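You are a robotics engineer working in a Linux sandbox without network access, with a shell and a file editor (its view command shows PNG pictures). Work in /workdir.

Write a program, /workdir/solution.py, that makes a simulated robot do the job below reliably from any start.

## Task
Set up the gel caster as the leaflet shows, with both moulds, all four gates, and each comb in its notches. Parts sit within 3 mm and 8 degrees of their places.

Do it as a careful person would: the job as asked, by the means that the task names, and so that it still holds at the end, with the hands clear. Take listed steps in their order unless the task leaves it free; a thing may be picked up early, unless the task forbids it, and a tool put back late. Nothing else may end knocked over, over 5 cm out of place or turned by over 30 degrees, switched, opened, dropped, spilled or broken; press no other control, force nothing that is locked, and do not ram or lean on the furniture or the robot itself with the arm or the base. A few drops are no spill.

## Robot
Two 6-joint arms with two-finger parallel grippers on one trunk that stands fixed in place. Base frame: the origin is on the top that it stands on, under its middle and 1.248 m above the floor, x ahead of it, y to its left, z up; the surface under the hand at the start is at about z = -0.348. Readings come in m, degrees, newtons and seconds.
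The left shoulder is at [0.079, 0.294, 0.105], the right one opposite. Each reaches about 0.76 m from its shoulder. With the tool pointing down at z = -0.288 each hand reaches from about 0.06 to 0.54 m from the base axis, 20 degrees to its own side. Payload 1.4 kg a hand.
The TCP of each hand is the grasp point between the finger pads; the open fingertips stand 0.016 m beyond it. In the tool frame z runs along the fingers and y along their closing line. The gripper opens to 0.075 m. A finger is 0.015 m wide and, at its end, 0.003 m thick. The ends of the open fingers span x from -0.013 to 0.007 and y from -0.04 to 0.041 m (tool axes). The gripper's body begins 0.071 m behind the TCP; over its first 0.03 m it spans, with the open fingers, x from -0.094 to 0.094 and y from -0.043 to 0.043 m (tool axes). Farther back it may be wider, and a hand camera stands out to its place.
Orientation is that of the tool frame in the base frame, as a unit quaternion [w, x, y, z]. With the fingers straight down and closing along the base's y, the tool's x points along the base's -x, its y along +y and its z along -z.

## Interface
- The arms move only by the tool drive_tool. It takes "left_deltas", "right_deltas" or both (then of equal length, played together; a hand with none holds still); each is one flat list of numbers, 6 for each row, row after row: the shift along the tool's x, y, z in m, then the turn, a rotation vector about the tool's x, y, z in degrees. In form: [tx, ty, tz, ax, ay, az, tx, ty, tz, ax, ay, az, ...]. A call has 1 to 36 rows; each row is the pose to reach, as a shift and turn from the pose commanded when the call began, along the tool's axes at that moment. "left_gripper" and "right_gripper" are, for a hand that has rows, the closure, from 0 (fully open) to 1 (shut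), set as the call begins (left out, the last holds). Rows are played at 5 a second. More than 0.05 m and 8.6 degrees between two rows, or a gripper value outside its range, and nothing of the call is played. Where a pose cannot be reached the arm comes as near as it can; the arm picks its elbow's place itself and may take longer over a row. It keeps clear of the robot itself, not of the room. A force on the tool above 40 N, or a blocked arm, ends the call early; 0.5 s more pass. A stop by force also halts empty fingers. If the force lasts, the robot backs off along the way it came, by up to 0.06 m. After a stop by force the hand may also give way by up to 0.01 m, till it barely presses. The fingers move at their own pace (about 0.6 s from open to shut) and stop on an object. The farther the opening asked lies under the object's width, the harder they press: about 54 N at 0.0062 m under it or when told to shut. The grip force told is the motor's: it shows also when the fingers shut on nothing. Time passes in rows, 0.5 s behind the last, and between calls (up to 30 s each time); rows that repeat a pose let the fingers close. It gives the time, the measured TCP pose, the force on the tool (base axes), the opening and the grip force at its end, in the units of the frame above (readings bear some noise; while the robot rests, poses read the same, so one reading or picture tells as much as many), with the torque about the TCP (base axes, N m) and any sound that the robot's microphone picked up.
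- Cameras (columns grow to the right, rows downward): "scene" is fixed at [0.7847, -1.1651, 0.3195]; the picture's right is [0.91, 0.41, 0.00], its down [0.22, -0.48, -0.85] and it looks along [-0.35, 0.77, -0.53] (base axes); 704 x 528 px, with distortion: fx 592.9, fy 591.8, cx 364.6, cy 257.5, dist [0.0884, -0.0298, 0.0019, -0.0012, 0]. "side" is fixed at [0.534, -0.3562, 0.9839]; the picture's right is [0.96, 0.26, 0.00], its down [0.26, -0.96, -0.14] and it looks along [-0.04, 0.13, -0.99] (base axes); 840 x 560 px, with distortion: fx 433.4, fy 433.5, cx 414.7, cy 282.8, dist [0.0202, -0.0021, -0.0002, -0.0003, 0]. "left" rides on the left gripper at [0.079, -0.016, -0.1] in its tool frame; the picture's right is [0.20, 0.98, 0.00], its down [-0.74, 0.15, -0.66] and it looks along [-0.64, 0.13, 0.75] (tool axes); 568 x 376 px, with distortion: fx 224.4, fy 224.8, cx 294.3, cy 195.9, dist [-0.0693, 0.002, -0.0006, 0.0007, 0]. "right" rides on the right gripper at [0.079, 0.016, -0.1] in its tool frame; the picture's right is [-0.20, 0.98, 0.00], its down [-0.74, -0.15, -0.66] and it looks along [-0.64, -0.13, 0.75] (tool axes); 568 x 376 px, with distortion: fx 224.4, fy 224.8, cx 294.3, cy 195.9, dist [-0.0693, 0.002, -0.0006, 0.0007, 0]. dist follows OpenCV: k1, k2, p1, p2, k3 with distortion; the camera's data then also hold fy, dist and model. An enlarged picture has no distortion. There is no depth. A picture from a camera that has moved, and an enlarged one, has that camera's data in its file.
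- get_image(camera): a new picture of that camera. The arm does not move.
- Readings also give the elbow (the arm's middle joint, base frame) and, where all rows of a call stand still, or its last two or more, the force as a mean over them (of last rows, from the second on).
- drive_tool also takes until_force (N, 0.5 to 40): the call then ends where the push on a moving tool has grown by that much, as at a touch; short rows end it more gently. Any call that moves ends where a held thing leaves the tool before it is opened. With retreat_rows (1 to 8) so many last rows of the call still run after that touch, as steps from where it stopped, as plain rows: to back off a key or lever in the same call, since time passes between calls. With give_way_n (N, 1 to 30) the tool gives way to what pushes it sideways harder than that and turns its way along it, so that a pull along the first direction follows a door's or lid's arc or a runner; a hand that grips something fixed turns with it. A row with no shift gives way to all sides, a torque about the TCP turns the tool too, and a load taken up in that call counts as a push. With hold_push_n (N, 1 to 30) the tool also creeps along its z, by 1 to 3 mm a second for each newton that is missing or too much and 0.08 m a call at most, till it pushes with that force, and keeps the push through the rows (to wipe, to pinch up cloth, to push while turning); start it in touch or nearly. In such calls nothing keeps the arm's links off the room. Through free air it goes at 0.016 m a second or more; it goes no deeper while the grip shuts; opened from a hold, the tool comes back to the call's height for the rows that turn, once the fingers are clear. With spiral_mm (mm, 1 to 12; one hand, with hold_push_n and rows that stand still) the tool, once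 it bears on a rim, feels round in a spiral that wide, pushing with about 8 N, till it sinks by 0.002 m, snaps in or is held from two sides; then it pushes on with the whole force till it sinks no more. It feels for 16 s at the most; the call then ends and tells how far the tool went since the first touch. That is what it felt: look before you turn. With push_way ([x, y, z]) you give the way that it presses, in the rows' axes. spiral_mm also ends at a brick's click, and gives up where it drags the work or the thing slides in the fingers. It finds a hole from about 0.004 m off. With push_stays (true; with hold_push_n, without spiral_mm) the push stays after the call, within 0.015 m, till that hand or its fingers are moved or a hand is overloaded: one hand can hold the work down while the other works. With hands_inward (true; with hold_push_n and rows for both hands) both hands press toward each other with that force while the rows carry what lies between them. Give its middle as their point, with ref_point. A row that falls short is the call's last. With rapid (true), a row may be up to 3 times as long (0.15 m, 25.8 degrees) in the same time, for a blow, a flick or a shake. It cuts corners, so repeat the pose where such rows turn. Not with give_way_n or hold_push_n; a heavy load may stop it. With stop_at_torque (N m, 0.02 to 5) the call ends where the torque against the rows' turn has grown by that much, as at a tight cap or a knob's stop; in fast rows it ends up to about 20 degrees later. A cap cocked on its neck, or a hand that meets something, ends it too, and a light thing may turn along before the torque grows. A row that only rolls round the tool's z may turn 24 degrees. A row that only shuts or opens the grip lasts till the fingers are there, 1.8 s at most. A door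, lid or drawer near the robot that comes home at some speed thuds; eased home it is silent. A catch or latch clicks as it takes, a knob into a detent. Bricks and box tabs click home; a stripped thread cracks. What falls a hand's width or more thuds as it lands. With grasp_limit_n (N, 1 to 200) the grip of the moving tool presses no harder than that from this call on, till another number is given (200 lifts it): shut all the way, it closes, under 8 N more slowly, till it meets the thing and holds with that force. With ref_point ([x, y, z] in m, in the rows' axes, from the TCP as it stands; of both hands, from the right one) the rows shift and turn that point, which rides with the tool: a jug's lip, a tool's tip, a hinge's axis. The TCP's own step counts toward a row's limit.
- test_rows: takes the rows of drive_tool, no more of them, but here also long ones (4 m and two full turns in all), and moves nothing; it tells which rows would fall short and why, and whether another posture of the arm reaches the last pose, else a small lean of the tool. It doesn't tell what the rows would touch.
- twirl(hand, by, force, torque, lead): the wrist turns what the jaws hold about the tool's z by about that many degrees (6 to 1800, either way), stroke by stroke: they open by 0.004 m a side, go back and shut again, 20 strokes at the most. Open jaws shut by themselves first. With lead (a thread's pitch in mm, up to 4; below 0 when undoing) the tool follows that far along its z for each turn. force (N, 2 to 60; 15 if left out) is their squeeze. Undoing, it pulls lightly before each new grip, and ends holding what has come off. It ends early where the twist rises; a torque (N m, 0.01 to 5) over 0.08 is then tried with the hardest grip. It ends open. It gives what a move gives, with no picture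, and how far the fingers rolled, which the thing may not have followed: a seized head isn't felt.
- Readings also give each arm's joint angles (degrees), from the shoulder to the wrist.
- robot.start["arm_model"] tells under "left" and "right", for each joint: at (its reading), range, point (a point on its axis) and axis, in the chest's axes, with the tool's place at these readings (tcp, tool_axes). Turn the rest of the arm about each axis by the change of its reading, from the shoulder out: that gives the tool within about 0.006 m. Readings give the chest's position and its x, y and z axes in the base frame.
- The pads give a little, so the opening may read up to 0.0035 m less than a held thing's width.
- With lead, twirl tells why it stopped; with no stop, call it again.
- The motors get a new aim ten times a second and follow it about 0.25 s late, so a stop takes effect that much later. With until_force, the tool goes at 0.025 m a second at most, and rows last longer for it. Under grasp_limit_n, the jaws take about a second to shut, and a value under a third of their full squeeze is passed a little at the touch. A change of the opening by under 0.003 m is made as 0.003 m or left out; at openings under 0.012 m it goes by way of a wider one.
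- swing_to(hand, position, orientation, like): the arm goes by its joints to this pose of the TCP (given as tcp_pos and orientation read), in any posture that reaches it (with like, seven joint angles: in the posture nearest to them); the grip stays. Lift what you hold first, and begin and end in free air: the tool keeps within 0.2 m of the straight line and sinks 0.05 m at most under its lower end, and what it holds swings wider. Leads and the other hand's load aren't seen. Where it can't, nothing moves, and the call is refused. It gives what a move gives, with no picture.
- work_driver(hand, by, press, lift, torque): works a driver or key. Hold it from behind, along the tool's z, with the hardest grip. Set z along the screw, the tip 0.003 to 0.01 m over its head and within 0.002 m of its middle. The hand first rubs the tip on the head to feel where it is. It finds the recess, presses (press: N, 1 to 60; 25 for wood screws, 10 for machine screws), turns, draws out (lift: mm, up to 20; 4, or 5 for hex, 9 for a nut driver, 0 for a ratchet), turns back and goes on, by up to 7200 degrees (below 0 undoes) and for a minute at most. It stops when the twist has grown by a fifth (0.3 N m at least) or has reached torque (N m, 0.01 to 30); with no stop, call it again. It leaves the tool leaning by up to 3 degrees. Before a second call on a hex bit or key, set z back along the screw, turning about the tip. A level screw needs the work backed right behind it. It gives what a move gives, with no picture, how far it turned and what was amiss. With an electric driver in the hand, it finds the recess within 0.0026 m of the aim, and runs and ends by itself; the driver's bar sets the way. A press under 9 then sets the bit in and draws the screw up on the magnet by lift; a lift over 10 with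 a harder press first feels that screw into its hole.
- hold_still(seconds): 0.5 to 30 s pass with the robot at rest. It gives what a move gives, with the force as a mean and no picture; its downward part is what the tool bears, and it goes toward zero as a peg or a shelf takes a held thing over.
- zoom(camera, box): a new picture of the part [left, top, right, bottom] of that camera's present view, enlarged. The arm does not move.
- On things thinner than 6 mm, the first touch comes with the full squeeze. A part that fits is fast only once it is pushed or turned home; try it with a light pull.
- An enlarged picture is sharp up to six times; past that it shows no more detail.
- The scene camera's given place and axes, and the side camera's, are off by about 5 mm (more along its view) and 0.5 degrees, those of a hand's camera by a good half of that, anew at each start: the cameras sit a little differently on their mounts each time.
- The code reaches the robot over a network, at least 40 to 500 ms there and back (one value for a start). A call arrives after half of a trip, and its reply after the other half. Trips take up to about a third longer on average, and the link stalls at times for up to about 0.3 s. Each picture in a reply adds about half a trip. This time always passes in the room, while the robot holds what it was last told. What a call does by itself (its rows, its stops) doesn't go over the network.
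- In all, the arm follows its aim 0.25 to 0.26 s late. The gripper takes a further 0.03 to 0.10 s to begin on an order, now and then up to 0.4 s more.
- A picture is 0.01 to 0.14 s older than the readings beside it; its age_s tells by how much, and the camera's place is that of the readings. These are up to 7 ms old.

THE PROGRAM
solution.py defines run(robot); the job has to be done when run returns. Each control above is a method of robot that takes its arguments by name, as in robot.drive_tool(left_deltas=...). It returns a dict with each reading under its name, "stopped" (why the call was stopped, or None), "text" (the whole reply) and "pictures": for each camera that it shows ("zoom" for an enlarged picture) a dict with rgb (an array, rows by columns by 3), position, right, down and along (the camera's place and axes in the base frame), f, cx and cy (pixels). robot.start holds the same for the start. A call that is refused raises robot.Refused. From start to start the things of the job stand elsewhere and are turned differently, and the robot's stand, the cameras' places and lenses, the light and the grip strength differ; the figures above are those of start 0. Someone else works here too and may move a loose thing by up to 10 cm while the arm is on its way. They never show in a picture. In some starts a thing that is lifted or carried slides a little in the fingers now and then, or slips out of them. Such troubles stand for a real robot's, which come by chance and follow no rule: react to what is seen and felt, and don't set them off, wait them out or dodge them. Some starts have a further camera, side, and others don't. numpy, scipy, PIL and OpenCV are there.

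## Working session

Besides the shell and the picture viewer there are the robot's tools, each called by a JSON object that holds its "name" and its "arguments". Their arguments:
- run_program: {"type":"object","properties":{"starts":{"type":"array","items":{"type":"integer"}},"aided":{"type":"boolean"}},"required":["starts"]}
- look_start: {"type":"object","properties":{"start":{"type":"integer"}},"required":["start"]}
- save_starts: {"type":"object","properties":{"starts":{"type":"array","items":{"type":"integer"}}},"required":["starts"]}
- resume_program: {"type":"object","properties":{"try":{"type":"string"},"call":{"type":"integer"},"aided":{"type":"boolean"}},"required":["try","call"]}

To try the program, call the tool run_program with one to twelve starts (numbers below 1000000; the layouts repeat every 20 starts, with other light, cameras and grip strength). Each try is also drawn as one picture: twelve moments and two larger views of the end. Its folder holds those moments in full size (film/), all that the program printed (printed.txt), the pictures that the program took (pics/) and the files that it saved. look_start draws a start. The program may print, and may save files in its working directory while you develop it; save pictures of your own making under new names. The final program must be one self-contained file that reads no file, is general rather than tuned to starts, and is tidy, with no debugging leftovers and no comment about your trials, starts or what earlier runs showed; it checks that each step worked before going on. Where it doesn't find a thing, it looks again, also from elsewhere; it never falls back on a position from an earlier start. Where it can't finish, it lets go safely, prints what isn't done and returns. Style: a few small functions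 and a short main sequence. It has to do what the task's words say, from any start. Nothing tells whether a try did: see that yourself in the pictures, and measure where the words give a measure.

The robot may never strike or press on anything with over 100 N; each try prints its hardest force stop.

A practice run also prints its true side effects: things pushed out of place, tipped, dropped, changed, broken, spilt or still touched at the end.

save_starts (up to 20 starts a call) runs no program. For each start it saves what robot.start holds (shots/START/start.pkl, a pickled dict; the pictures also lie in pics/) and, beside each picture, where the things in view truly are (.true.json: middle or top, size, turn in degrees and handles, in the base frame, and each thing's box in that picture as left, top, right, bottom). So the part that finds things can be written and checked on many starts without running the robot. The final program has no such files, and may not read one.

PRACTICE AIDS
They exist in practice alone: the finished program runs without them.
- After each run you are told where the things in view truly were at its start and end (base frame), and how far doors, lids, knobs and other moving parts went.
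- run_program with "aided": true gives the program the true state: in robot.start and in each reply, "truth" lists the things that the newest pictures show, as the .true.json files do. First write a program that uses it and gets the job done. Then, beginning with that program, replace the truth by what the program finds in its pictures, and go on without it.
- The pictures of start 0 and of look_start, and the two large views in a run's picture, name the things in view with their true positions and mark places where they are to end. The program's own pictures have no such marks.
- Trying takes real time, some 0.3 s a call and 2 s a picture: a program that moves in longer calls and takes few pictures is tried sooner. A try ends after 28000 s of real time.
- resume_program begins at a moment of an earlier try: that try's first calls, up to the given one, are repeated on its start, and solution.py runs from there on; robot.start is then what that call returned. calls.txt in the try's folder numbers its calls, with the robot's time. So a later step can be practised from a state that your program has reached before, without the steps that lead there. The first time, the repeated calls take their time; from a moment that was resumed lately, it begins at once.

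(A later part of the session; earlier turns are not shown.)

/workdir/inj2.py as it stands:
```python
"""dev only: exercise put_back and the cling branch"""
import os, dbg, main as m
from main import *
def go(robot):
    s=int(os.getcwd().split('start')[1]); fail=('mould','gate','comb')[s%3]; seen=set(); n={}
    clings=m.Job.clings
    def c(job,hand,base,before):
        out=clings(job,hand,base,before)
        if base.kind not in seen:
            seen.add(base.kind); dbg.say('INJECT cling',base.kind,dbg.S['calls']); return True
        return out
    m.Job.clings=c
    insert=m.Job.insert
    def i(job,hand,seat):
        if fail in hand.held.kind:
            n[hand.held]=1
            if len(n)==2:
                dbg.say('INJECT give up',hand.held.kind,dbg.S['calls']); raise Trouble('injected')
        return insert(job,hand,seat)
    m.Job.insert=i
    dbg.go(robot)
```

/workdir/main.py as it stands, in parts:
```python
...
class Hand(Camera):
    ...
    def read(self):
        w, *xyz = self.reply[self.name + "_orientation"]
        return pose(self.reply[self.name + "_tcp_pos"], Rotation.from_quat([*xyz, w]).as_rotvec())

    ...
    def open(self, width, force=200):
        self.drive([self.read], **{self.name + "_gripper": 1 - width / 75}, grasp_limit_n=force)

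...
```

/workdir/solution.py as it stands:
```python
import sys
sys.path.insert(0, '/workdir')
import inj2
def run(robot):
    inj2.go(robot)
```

{"name": "run_program", "arguments": {"starts": [420,424,422,449]}}

```text
start 420: the program ran to its end; ended at 191 s after 96 calls; force stops 0; side effects: none; picture: runs/027_start420/film.png
truly, at the start (base frame, m): gel mould middle [0.353, -0.155, -0.329], turned 90.0 degrees; casting gate middle [0.409, -0.28, -0.316], turned 90.0 degrees; coarse comb middle [0.409, 0.36, -0.315], turned 90.0 degrees; casting gate middle [0.365, -0.28, -0.316], turned 90.0 degrees; fine comb middle [0.365, 0.36, -0.315], turned 90.0 degrees; gel mould middle [0.353, 0.235, -0.329], turned 90.0 degrees; casting gate middle [0.321, -0.28, -0.316], turned 90.0 degrees; fine comb middle [0.277, 0.36, -0.315], turned 90.0 degrees; casting gate middle [0.277, -0.28, -0.316], turned 90.0 degrees; coarse comb middle [0.321, 0.36, -0.315], turned 90.0 degrees; foil cap middle [0.035, -0.225, -0.182], turned -85.0 degrees
truly, at the end (base frame, m): gel mould middle [0.354, -0.015, -0.315], turned 90.0 degrees; casting gate middle [0.409, -0.28, -0.316], turned 90.0 degrees; coarse comb middle [0.409, 0.36, -0.315], turned 90.0 degrees; casting gate middle [0.365, -0.28, -0.316], turned 90.0 degrees; fine comb middle [0.365, 0.36, -0.315], turned 90.0 degrees; gel mould middle [0.351, 0.234, -0.329], turned 90.0 degrees; casting gate middle [0.321, -0.28, -0.316], turned 90.0 degrees; fine comb middle [0.277, 0.36, -0.315], turned 90.0 degrees; casting gate middle [0.277, -0.28, -0.316], turned 90.0 degrees; coarse comb middle [0.321, 0.36, -0.315], turned 90.0 degrees; foil cap middle [0.035, -0.225, -0.182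], turned -85.0 degrees; remote control middle [-0.02, -0.515, 0.01], turned -98.0 degrees; comb holder middle [0.343, 0.36, -0.328], turned 90.0 degrees; gate holder middle [0.343, -0.28, -0.334], turned 90.0 degrees
truly, parts that move: film box flap turns from 0 (shut) to 120 (open) degrees: 16 at the start, 16 to 16 on the way, 16 at the end; rear unit fourth drawer slides from 0 (shut) to 300 (open) mm: 0 at the start, 0 to 0 on the way, 0 at the end
INJECT give up mould 89
Stopped: injected.
Not in place: mould, gate, gate, gate, gate, coarse comb, fine comb, fine comb, coarse comb
notes ['#40 stopped in row 5 (right hand): the held thing left the tool; the commanded pose is now the']
looks 20 min score 0.70 median 0.77 real 240 cpu 48

start 424: the program ran to its end; ended at 297 s after 173 calls; force stops 0; side effects: none; picture: runs/027_start424/film.png
truly, at the start (base frame, m): gel mould middle [0.297, 0.105, 0.019], turned -90.0 degrees; casting gate middle [0.241, 0.23, 0.032], turned -90.0 degrees; coarse comb middle [0.241, -0.41, 0.033], turned -90.0 degrees; casting gate middle [0.285, 0.23, 0.032], turned -90.0 degrees; fine comb middle [0.285, -0.41, 0.033], turned -90.0 degrees; gel mould middle [0.297, -0.285, 0.019], turned -90.0 degrees; casting gate middle [0.329, 0.23, 0.032], turned -90.0 degrees; fine comb middle [0.373, -0.41, 0.033], turned -90.0 degrees; casting gate middle [0.373, 0.23, 0.032], turned -90.0 degrees; coarse comb middle [0.329, -0.41, 0.033], turned -90.0 degrees; gate holder middle [0.307, 0.23, 0.014], turned -90.0 degrees; comb holder middle [0.307, -0.41, 0.02], turned -90.0 degrees; gel caster middle [0.288, -0.09, 0.023], turned -90.0 degrees; gel kit tray middle [0.307, -0.09, 0.006], turned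 -90.0 degrees; leaflet middle [0.26, 0.607, 0.133], turned -68.0 degrees; foil cap middle [0.615, 0.175, 0.166], turned 95.0 degrees
truly, at the end (base frame, m): gel mould middle [0.297, -0.034, 0.033], turned -90.0 degrees; casting gate middle [0.244, 0.23, 0.032], turned -90.0 degrees; coarse comb middle [0.241, -0.41, 0.033], turned -90.0 degrees; casting gate middle [0.288, 0.23, 0.032], turned -90.0 degrees; fine comb middle [0.285, -0.41, 0.033], turned -90.0 degrees; gel mould middle [0.297, -0.146, 0.033], turned -90.0 degrees; casting gate middle [0.351, -0.033, 0.038], turned -90.0 degrees; fine comb middle [0.373, -0.41, 0.033], turned -90.0 degrees; casting gate middle [0.376, 0.229, 0.032], turned -90.0 degrees; coarse comb middle [0.329, -0.41, 0.033], turned -90.0 degrees; comb holder middle [0.307, -0.41, 0.02], turned -90.0 degrees; gate holder middle [0.31, 0.23, 0.014], turned -90.0 degrees; foil cap middle [0.615, 0.175, 0.166], turned 95.0 degrees; conical flask middle [0.615, 0.175, 0.088], turned 95.0 degrees; gel caster middle [0.288, -0.09, 0.023], turned -90.0 degrees; gel kit tray middle [0.307, -0.09, 0.006], turned -90.0 degrees
INJECT cling gate rack 107
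INJECT give up gate 162
Stopped: injected.
Not in place: gate, gate, gate, coarse comb, fine comb, fine comb, coarse comb
notes ['refined mould 0.61>0.69', '#107 clings', '#108 stopped in row 8 (left hand): the force on the tool changed by as much as was asked; the c', '#111 find gate rack']
looks 45 min score 0.68 median 0.75 real 402 cpu 93

start 422: the program ran to its end; ended at 642 s after 381 calls; force stops 0; side effects: none; picture: runs/027_start422/film.png
truly, at the start (base frame, m): gel mould middle [0.353, -0.105, -0.329], turned 90.0 degrees; casting gate middle [0.409, -0.23, -0.316], turned 90.0 degrees; coarse comb middle [0.409, 0.41, -0.315], turned 90.0 degrees; casting gate middle [0.365, -0.23, -0.316], turned 90.0 degrees; fine comb middle [0.365, 0.41, -0.315], turned 90.0 degrees; gel mould middle [0.353, 0.285, -0.329], turned 90.0 degrees; casting gate middle [0.321, -0.23, -0.316], turned 90.0 degrees; fine comb middle [0.277, 0.41, -0.315], turned 90.0 degrees; casting gate middle [0.277, -0.23, -0.316], turned 90.0 degrees; coarse comb middle [0.321, 0.41, -0.315], turned 90.0 degrees; foil cap middle [0.035, -0.175, -0.182], turned -85.0 degrees
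truly, at the end (base frame, m): gel mould middle [0.354, 0.034, -0.315], turned 90.0 degrees; casting gate middle [0.407, 0.147, -0.31], turned 90.0 degrees; coarse comb middle [0.408, 0.41, -0.315], turned 90.0 degrees; casting gate middle [0.407, 0.034, -0.31], turned 90.0 degrees; fine comb middle [0.364, 0.41, -0.315], turned 90.0 degrees; gel mould middle [0.354, 0.146, -0.315], turned 90.0 degrees; casting gate middle [0.3, 0.034, -0.31], turned 90.0 degrees; fine comb middle [0.321, 0.147, -0.302], turned 90.0 degrees; casting gate middle [0.3, 0.147, -0.31], turned 90.0 degrees; coarse comb middle [0.32, 0.411, -0.315], turned 90.0 degrees; foil cap middle [0.035, -0.175, -0.182], turned -85.0 degrees; remote control middle [-0.02, -0.465, 0.01], turned -98.0 degrees; comb holder middle [0.342, 0.41, -0.328], turned 90.0 degrees; gate holder middle [0.344, -0.23, -0.334], turned 90.0 degrees
truly, parts that move: film box flap turns from 0 (shut) to 120 (open) degrees: 16 at the start, 16 to 16 on the way, 16 at the end; rear unit fourth drawer slides from 0 (shut) to 300 (open) mm: 0 at the start, 0 to 0 on the way, 0 at the end
INJECT cling gate rack 106
INJECT cling caster 191
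INJECT cling comb rack 312
INJECT give up coarse comb 371
Stopped: injected.
Not in place: coarse comb, fine comb, coarse comb
notes ['#106 clings', '#110 find gate rack', 'refined gate rack 0.68>0.75', '#191 clings', '#195 find caster', 'refined gate rack 0.65>0.75', '#312 clings', '#316 find comb rack']
looks 116 min score 0.66 median 0.74 real 843 cpu 182

start 449: the program ran to its end; ended at 538 s after 264 calls; force stops 0; side effects: none; picture: runs/027_start449/film.png
truly, at the start (base frame, m): gel mould middle [0.297, 0.205, 0.019], turned -90.0 degrees; casting gate middle [0.241, 0.33, 0.032], turned -90.0 degrees; coarse comb middle [0.241, -0.31, 0.033], turned -90.0 degrees; casting gate middle [0.285, 0.33, 0.032], turned -90.0 degrees; fine comb middle [0.285, -0.31, 0.033], turned -90.0 degrees; gel mould middle [0.297, -0.185, 0.019], turned -90.0 degrees; casting gate middle [0.329, 0.33, 0.032], turned -90.0 degrees; fine comb middle [0.373, -0.31, 0.033], turned -90.0 degrees; casting gate middle [0.373, 0.33, 0.032], turned -90.0 degrees; coarse comb middle [0.329, -0.31, 0.033], turned -90.0 degrees; comb holder middle [0.307, -0.31, 0.02], turned -90.0 degrees; gate holder middle [0.307, 0.33, 0.014], turned -90.0 degrees; gel caster middle [0.288, 0.01, 0.023], turned -90.0 degrees; foil cap middle [0.615, 0.275, 0.166], turned 95.0 degrees; gel kit tray middle [0.307, 0.01, 0.006], turned -90.0 degrees; conical flask middle [0.615, 0.275, 0.088], turned 95.0 degrees
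truly, at the end (base frame, m): gel mould middle [0.297, 0.066, 0.033], turned -90.0 degrees; casting gate middle [0.351, 0.067, 0.038], turned -90.0 degrees; coarse comb middle [0.242, -0.31, 0.033], turned -90.0 degrees; casting gate middle [0.35, -0.046, 0.038], turned -90.0 degrees; fine comb middle [0.286, -0.31, 0.033], turned -90.0 degrees; gel mould middle [0.297, -0.047, 0.033], turned -90.0 degrees; casting gate middle [0.244, -0.045, 0.038], turned -90.0 degrees; fine comb middle [0.374, -0.31, 0.033], turned -90.0 degrees; casting gate middle [0.244, 0.067, 0.038], turned -90.0 degrees; coarse comb middle [0.333, -0.309, 0.039], turned -90.0 degrees; comb holder middle [0.308, -0.31, 0.02], turned -90.0 degrees; gate holder middle [0.311, 0.33, 0.014], turned -89.0 degrees; foil cap middle [0.615, 0.275, 0.166], turned 95.0 degrees; conical flask middle [0.615, 0.275, 0.088], turned 95.0 degrees; gel caster middle [0.288, 0.01, 0.023], turned -90.0 degrees; gel kit tray middle [0.307, 0.01, 0.006], turned -90.0 degrees
truly, parts that move: film box flap turns from 0 (shut) to 120 (open) degrees: 16 at the start, 16 to 16 on the way, 16 at the end
INJECT cling gate rack 105
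INJECT cling comb rack 257
Stopped: a coarse comb has fallen over.
Not in place: coarse comb, fine comb, fine comb, coarse comb
notes ['#105 clings', '#109 find gate rack', '#257 clings', '#258 stopped in row 8 (right hand): the force on the tool changed by as much as was asked; the ']
looks 79 min score 0.64 median 0.77 real 703 cpu 160
```

```bash
cd /workdir && tail -32 runs/027_start449/log.txt | cut -c1-220; cat mont.py | head -20; python3 - <<'EOF'
import cv2, numpy as np
d='/workdir/runs/027_start449/'
ims=[cv2.imread(d+n) for n in ('L077.jpg','L077_up.jpg','L078.jpg','L079.jpg')]
ims=[cv2.resize(i,(760,520)) for i in ims]
cv2.imwrite('/workdir/v/m449.png',np.vstack([np.hstack(ims[:2]),np.hstack(ims[2:])]))
EOF
```

```text
   #243 t490 l rows 2 d [0.0 0.0 0.0 -0.0 -0.0 0.0] F [0.5 -0.8 -0.4] w 23.4 g 0  
   #244 t492 l rows 6 d [-5.7 -0.9 -32.1 0.0 0.0 0.0] F [0.7 -0.3 -0.5] w 23.4 g 0  
 L74 #245 l caster sc 0.77 corr [-2.7 0.2 -1.6] base [292.8 15.0 -87.5]
    measure 0.74 [0.6 0.2 -0.2 0.5 -0.1 -0.1] True
   #246 t497 l rows 3 d [-3.9 -0.6 -22.1 0.0 0.0 0.0] F [0.1 0.2 -1.9] w 23.4 g 0  
   #247 t502 l rows 21 d [358.1 93.3 -122.6 -7.6 8.1 -87.0] F [-3.0 -1.0 -0.9] w 23.4 g 0  
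PICK right coarse comb [326.0 -311.3 27.5] lean -20
   #248 t504 r rows 2 d [0.0 0.0 0.0 -0.0 -0.0 0.0] F [-2.4 -0.2 -1.1] w 23.4 g 0  
   #249 t509 r rows 22 d [-6.2 -5.4 50.6 -16.4 -15.9 -87.2] F [-0.1 0.8 0.3] w 23.4 g 0  
 L75 #250 r comb rack sc 0.79 corr [2.1 0.9 -1.1] base [305.8 -311.1 87.4] hand [-19.7 2.0 -54.9 1.1 -1.9 -0.3]
    redness 0.92 coarse comb
   #251 t516 r rows 9 d [11.3 -1.9 30.3 -1.1 1.9 0.3] F [0.4 -1.8 1.7] w 23.4 g 0  
 L76 #252 r comb rack sc 0.79 corr [2.2 1.2 -1.0] base [305.3 -310.6 87.7] hand [-11.7 1.5 -23.9 -0.3 -1.5 -0.6]
   #253 t519 r rows 6 d [11.8 -2.0 23.9 0.3 1.5 0.6] F [-0.1 -0.2 0.4] w 23.4 g 0  
 L77 #254 r comb rack sc 0.77 corr [2.1 1.2 -0.9] base [305.4 -310.5 87.6] hand [0.0 0.0 0.7 -0.3 -0.2 -0.1]
    measure 0.77 [0.3 0.1 -0.4 0.5 -0.4 -0.2] True
   #255 t522 r rows 2 d [0.0 0.0 0.0 -0.0 -0.0 -0.0] F [-2.1 0.7 -0.1] w 4.3 g 33  
   #256 t524 r rows 5 d [-9.6 0.7 -28.4 -0.0 0.0 -0.0] F [1.1 -0.1 -1.1] w 4.3 g 33  
INJECT cling comb rack 257
    clings True comb rack 4 stayed 0.78 came 0.30
   #258 t528 r rows 9 d [10.2 1.0 27.6 -0.3 -0.2 0.3] F [-1.8 1.2 1.8] w 4.3 g 33 stopped in row 8 (right hand): the force on the tool changed by as much as was asked; the commanded pose now lies on the row's line, as fa
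RELEASE comb rack [-0.3 2.9 8.6 0.3 0.0 -0.1]
   #259 t530 r rows 2 d [0.0 0.0 0.0 -0.0 0.0 0.0] F [2.0 0.5 1.0] w 23.4 g 0  
   #260 t532 r rows 4 d [-6.8 0.6 -20.1 0.0 0.0 -0.0] F [0.1 -0.1 -1.9] w 23.0 g 0  
 L78 #261 r comb rack sc 0.64 corr [1.6 1.1 -1.0] base [306.5 -311.7 87.3] hand [-9.5 2.4 -24.6 0.2 0.6 -0.2]
    measure 0.45 [0.0 0.0 -0.0 -0.0 0.0 -0.0] False
   #262 t536 r rows 3 d [-6.5 0.4 -19.4 0.0 0.0 -0.0] F [0.2 0.7 0.0] w 23.0 g 0  
   #263 t537 r rows 2 d [-1.6 -1.7 -5.8 -0.3 -0.1 0.2] F [-0.9 0.2 0.0] w 23.0 g 0  
 L79 #264 r comb rack sc 0.65 corr [2.0 1.0 -1.1] base [307.2 -311.4 87.4] hand [-19.1 1.0 -52.4 0.2 0.7 -0.0]
    measure 0.44 [0.0 0.0 0.0 -0.0 0.0 -0.0] False
notes ['#105 clings', '#109 find gate rack', '#257 clings', '#258 stopped in row 8 (right hand): the force on the tool changed by as much as was asked; the ']
looks 79 min score 0.64 median 0.77 real 703 cpu 160
import sys,cv2,numpy as np
def mont(files,out,cols=2,scale=1.0,gamma=1.0):
    ims=[cv2.imread(f) if isinstance(f,str) else f for f in files]
    ims=[cv2.resize(i,None,fx=scale,fy=scale,interpolation=cv2.INTER_AREA if scale<1 else cv2.INTER_CUBIC) for i in ims]
    h=max(i.shape[0] for i in ims); w=max(i.shape[1] for i in ims)
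    rows=(len(ims)+cols-1)//cols
    M=np.zeros((rows*h,cols*w,3),np.uint8)
    for k,i in enumerate(ims):
        if gamma!=1: i=(255*(i/255.)**gamma).astype(np.uint8)
        M[k//cols*h:k//cols*h+i.shape[0],k%cols*w:k%cols*w+i.shape[1]]=i
        if isinstance(files[k],str): cv2.putText(M,files[k].split('/')[-1],(k%cols*w+3,k//cols*h+14),0,0.45,(0,255,255),1)
    cv2.imwrite(out,M)
if __name__=='__main__':
    mont(sys.argv[5:],sys.argv[1],int(sys.argv[2]),float(sys.argv[3]),float(sys.argv[4]))
```

View /workdir/v/m449.png

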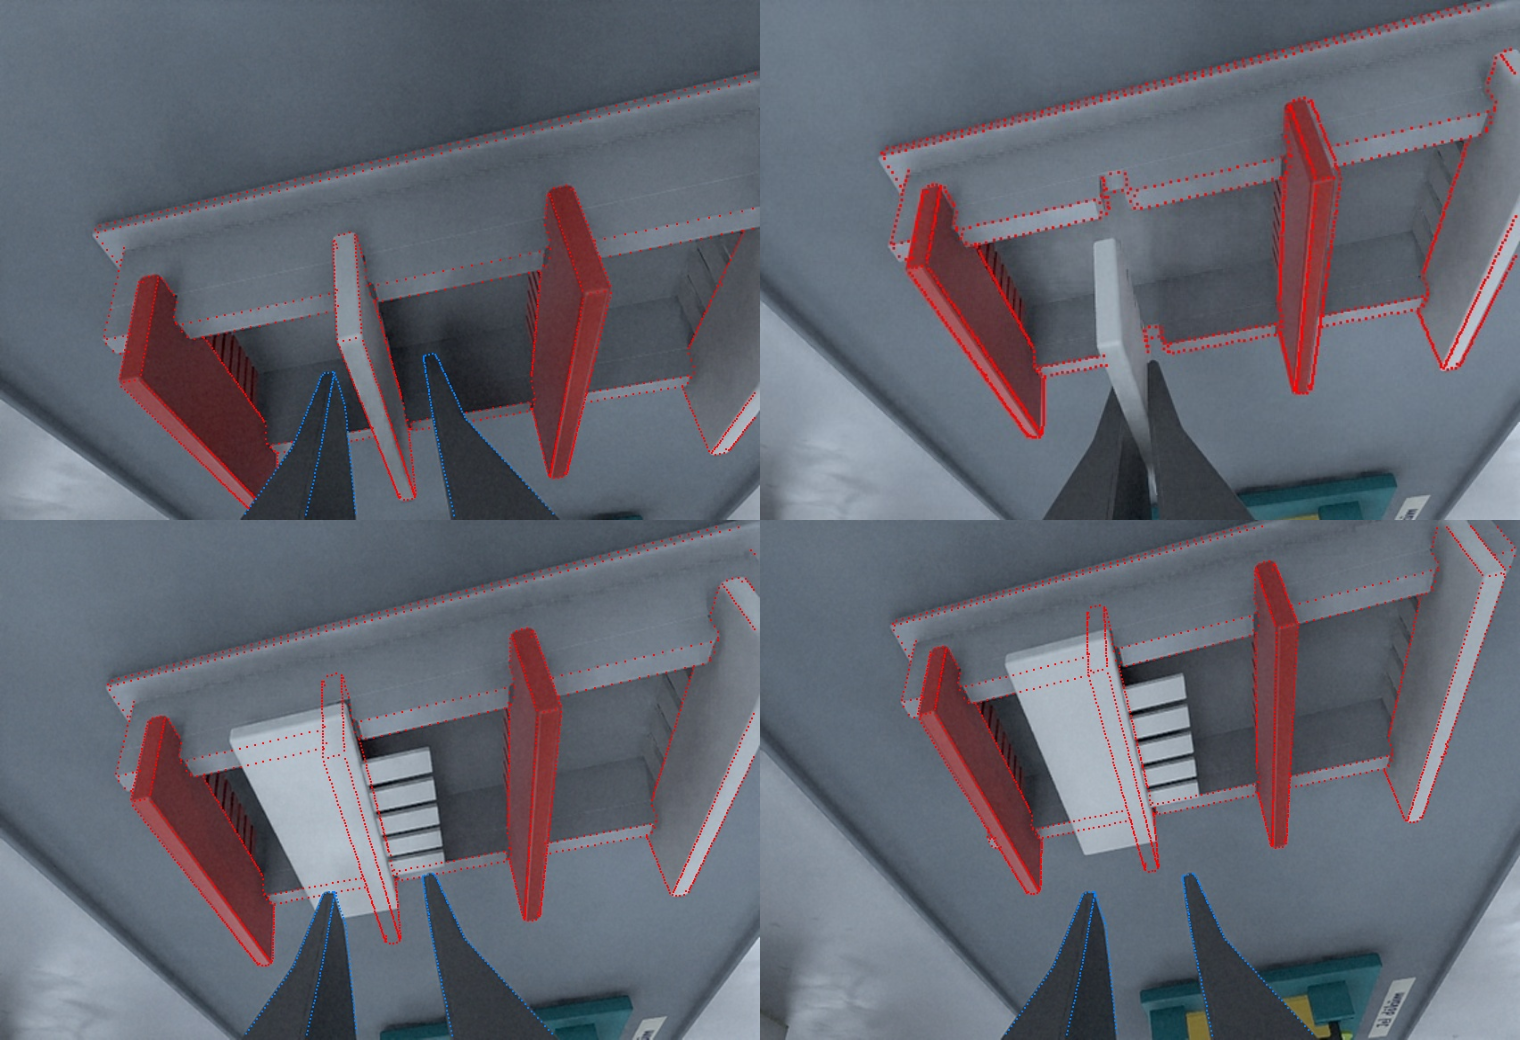

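```bash
cd /workdir && grep -H "clings" runs/02[3-7]_*/log.txt | grep stayed | awk '{n=NF; printf "%.2f %s %s %s %s %s\n", $(n-2)-$n, $(n-2), $n, $1, $4, $(n-4)}' | sort -n | awk 'NR<=8{print} END{print NR}'; grep -A2 "clings True" runs/027_*/log.txt | grep RELEASE | cut -c1-140
```

```text
0.27 0.66 0.39 runs/023_start307/log.txt: gate 3
0.29 0.56 0.27 runs/023_start307/log.txt: gate 2
0.29 0.75 0.46 runs/027_start422/log.txt: caster 4
0.30 0.65 0.35 runs/023_start306/log.txt: gate 2
0.30 0.71 0.41 runs/027_start424/log.txt: gate 3
0.31 0.70 0.39 runs/025_start344/log.txt: gate 4
0.32 0.71 0.39 runs/025_start331/log.txt: caster 3
0.32 0.74 0.42 runs/023_start308/log.txt: gate 2
208
runs/027_start422/log.txt-RELEASE gate rack [0.2 1.4 4.4 0.5 -0.0 -0.4]
runs/027_start422/log.txt-RELEASE caster [0.4 0.7 3.0 0.3 0.0 0.4]
runs/027_start422/log.txt-RELEASE comb rack [0.5 -0.0 3.4 -0.4 0.0 -0.2]
runs/027_start424/log.txt-RELEASE gate rack [0.6 3.0 8.8 0.8 -0.0 -0.0]
runs/027_start449/log.txt-RELEASE gate rack [-0.3 0.2 3.6 0.3 -0.1 0.4]
runs/027_start449/log.txt-RELEASE comb rack [-0.3 2.9 8.6 0.3 0.0 -0.1]
```

```bash
cd /workdir && python3 - <<'EOF'
import glob
n=0;picks=0
for f in sorted(glob.glob('runs/*/log.txt')):
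    L=open(f).read().split('\n'); k=0; last=''
    if any(l.startswith('PICK') for l in L): n+=1
    for l in L:
        if l.startswith('PICK'): k+=1; last=l; picks+=1; since=0
        if 'left the tool' in l: print(f[5:-8],k,last[:22],l[:110])
print(n,picks)
EOF
```

```text
019_start116 2 PICK left mould [346.7    #82 t117 l rows 10 d [-2.7 0.2 -3.9 0.7 7.8 0.4] F [0.3 0.1 -0.1] w 45.6 g 0 stopped in row 10 (left hand):
019_start116 2 PICK left mould [346.7 notes ['#82 stopped in row 10 (left hand): the held thing left the tool; the commanded pose is now the measure
021_start200 1 PICK right mould [354.    #39 t50 r rows 6 d [-1.8 -2.1 -60.2 -0.0 0.0 0.0] F [-0.2 0.2 -1.5] w 49.6 g 0 stopped in row 6 (right hand
021_start200 4 PICK left mould [354.8 notes ['#39 stopped in row 6 (right hand): the held thing left the tool; the commanded pose is now the', '#55 
023_start314 1 PICK right mould [359.    #43 t69 r rows 3 d [3.5 -1.8 26.3 0.5 0.1 0.4] F [-1.7 -1.4 2.0] w 42.6 g 0 stopped in row 3 (right hand): 
023_start314 11 PICK left mould [332.4 notes ['#43 stopped in row 3 (right hand): the held thing left the tool; the commanded pose is now the', '#48 
024_start224 1 PICK left mould [305.2    #38 t47 l rows 5 d [-8.7 1.0 -28.7 -0.0 -0.0 -0.0] F [-0.3 1.4 -1.1] w 48.8 g 0 stopped in row 5 (left hand
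024_start224 7 PICK right mould [278. notes ['#38 stopped in row 5 (left hand): the held thing left the tool; the commanded pose is now the ', '#61 
025_start335 2 PICK left mould [354.8    #73 t120 l rows 7 d [-2.8 -132.3 -0.2 0.2 0.2 -1.6] F [-0.7 -0.3 0.8] w 45.8 g 0 stopped in row 7 (left han
025_start335 11 PICK left fine comb [2 notes ['#73 stopped in row 7 (left hand): the held thing left the tool; the commanded pose is now the ', '#78 
027_start420 1 PICK right mould [351.    #40 t76 r rows 5 d [-0.9 -1.1 -30.0 0.0 0.0 -0.0] F [0.5 0.2 -2.3] w 48.8 g 0 stopped in row 5 (right hand)
027_start420 3 PICK left mould [349.1 notes ['#40 stopped in row 5 (right hand): the held thing left the tool; the commanded pose is now the']
84 726
```

```bash
cd /workdir && cp main.py solution.py && cmp solution.py runs/026_start404/solution.py && echo same
```

```text
same
```

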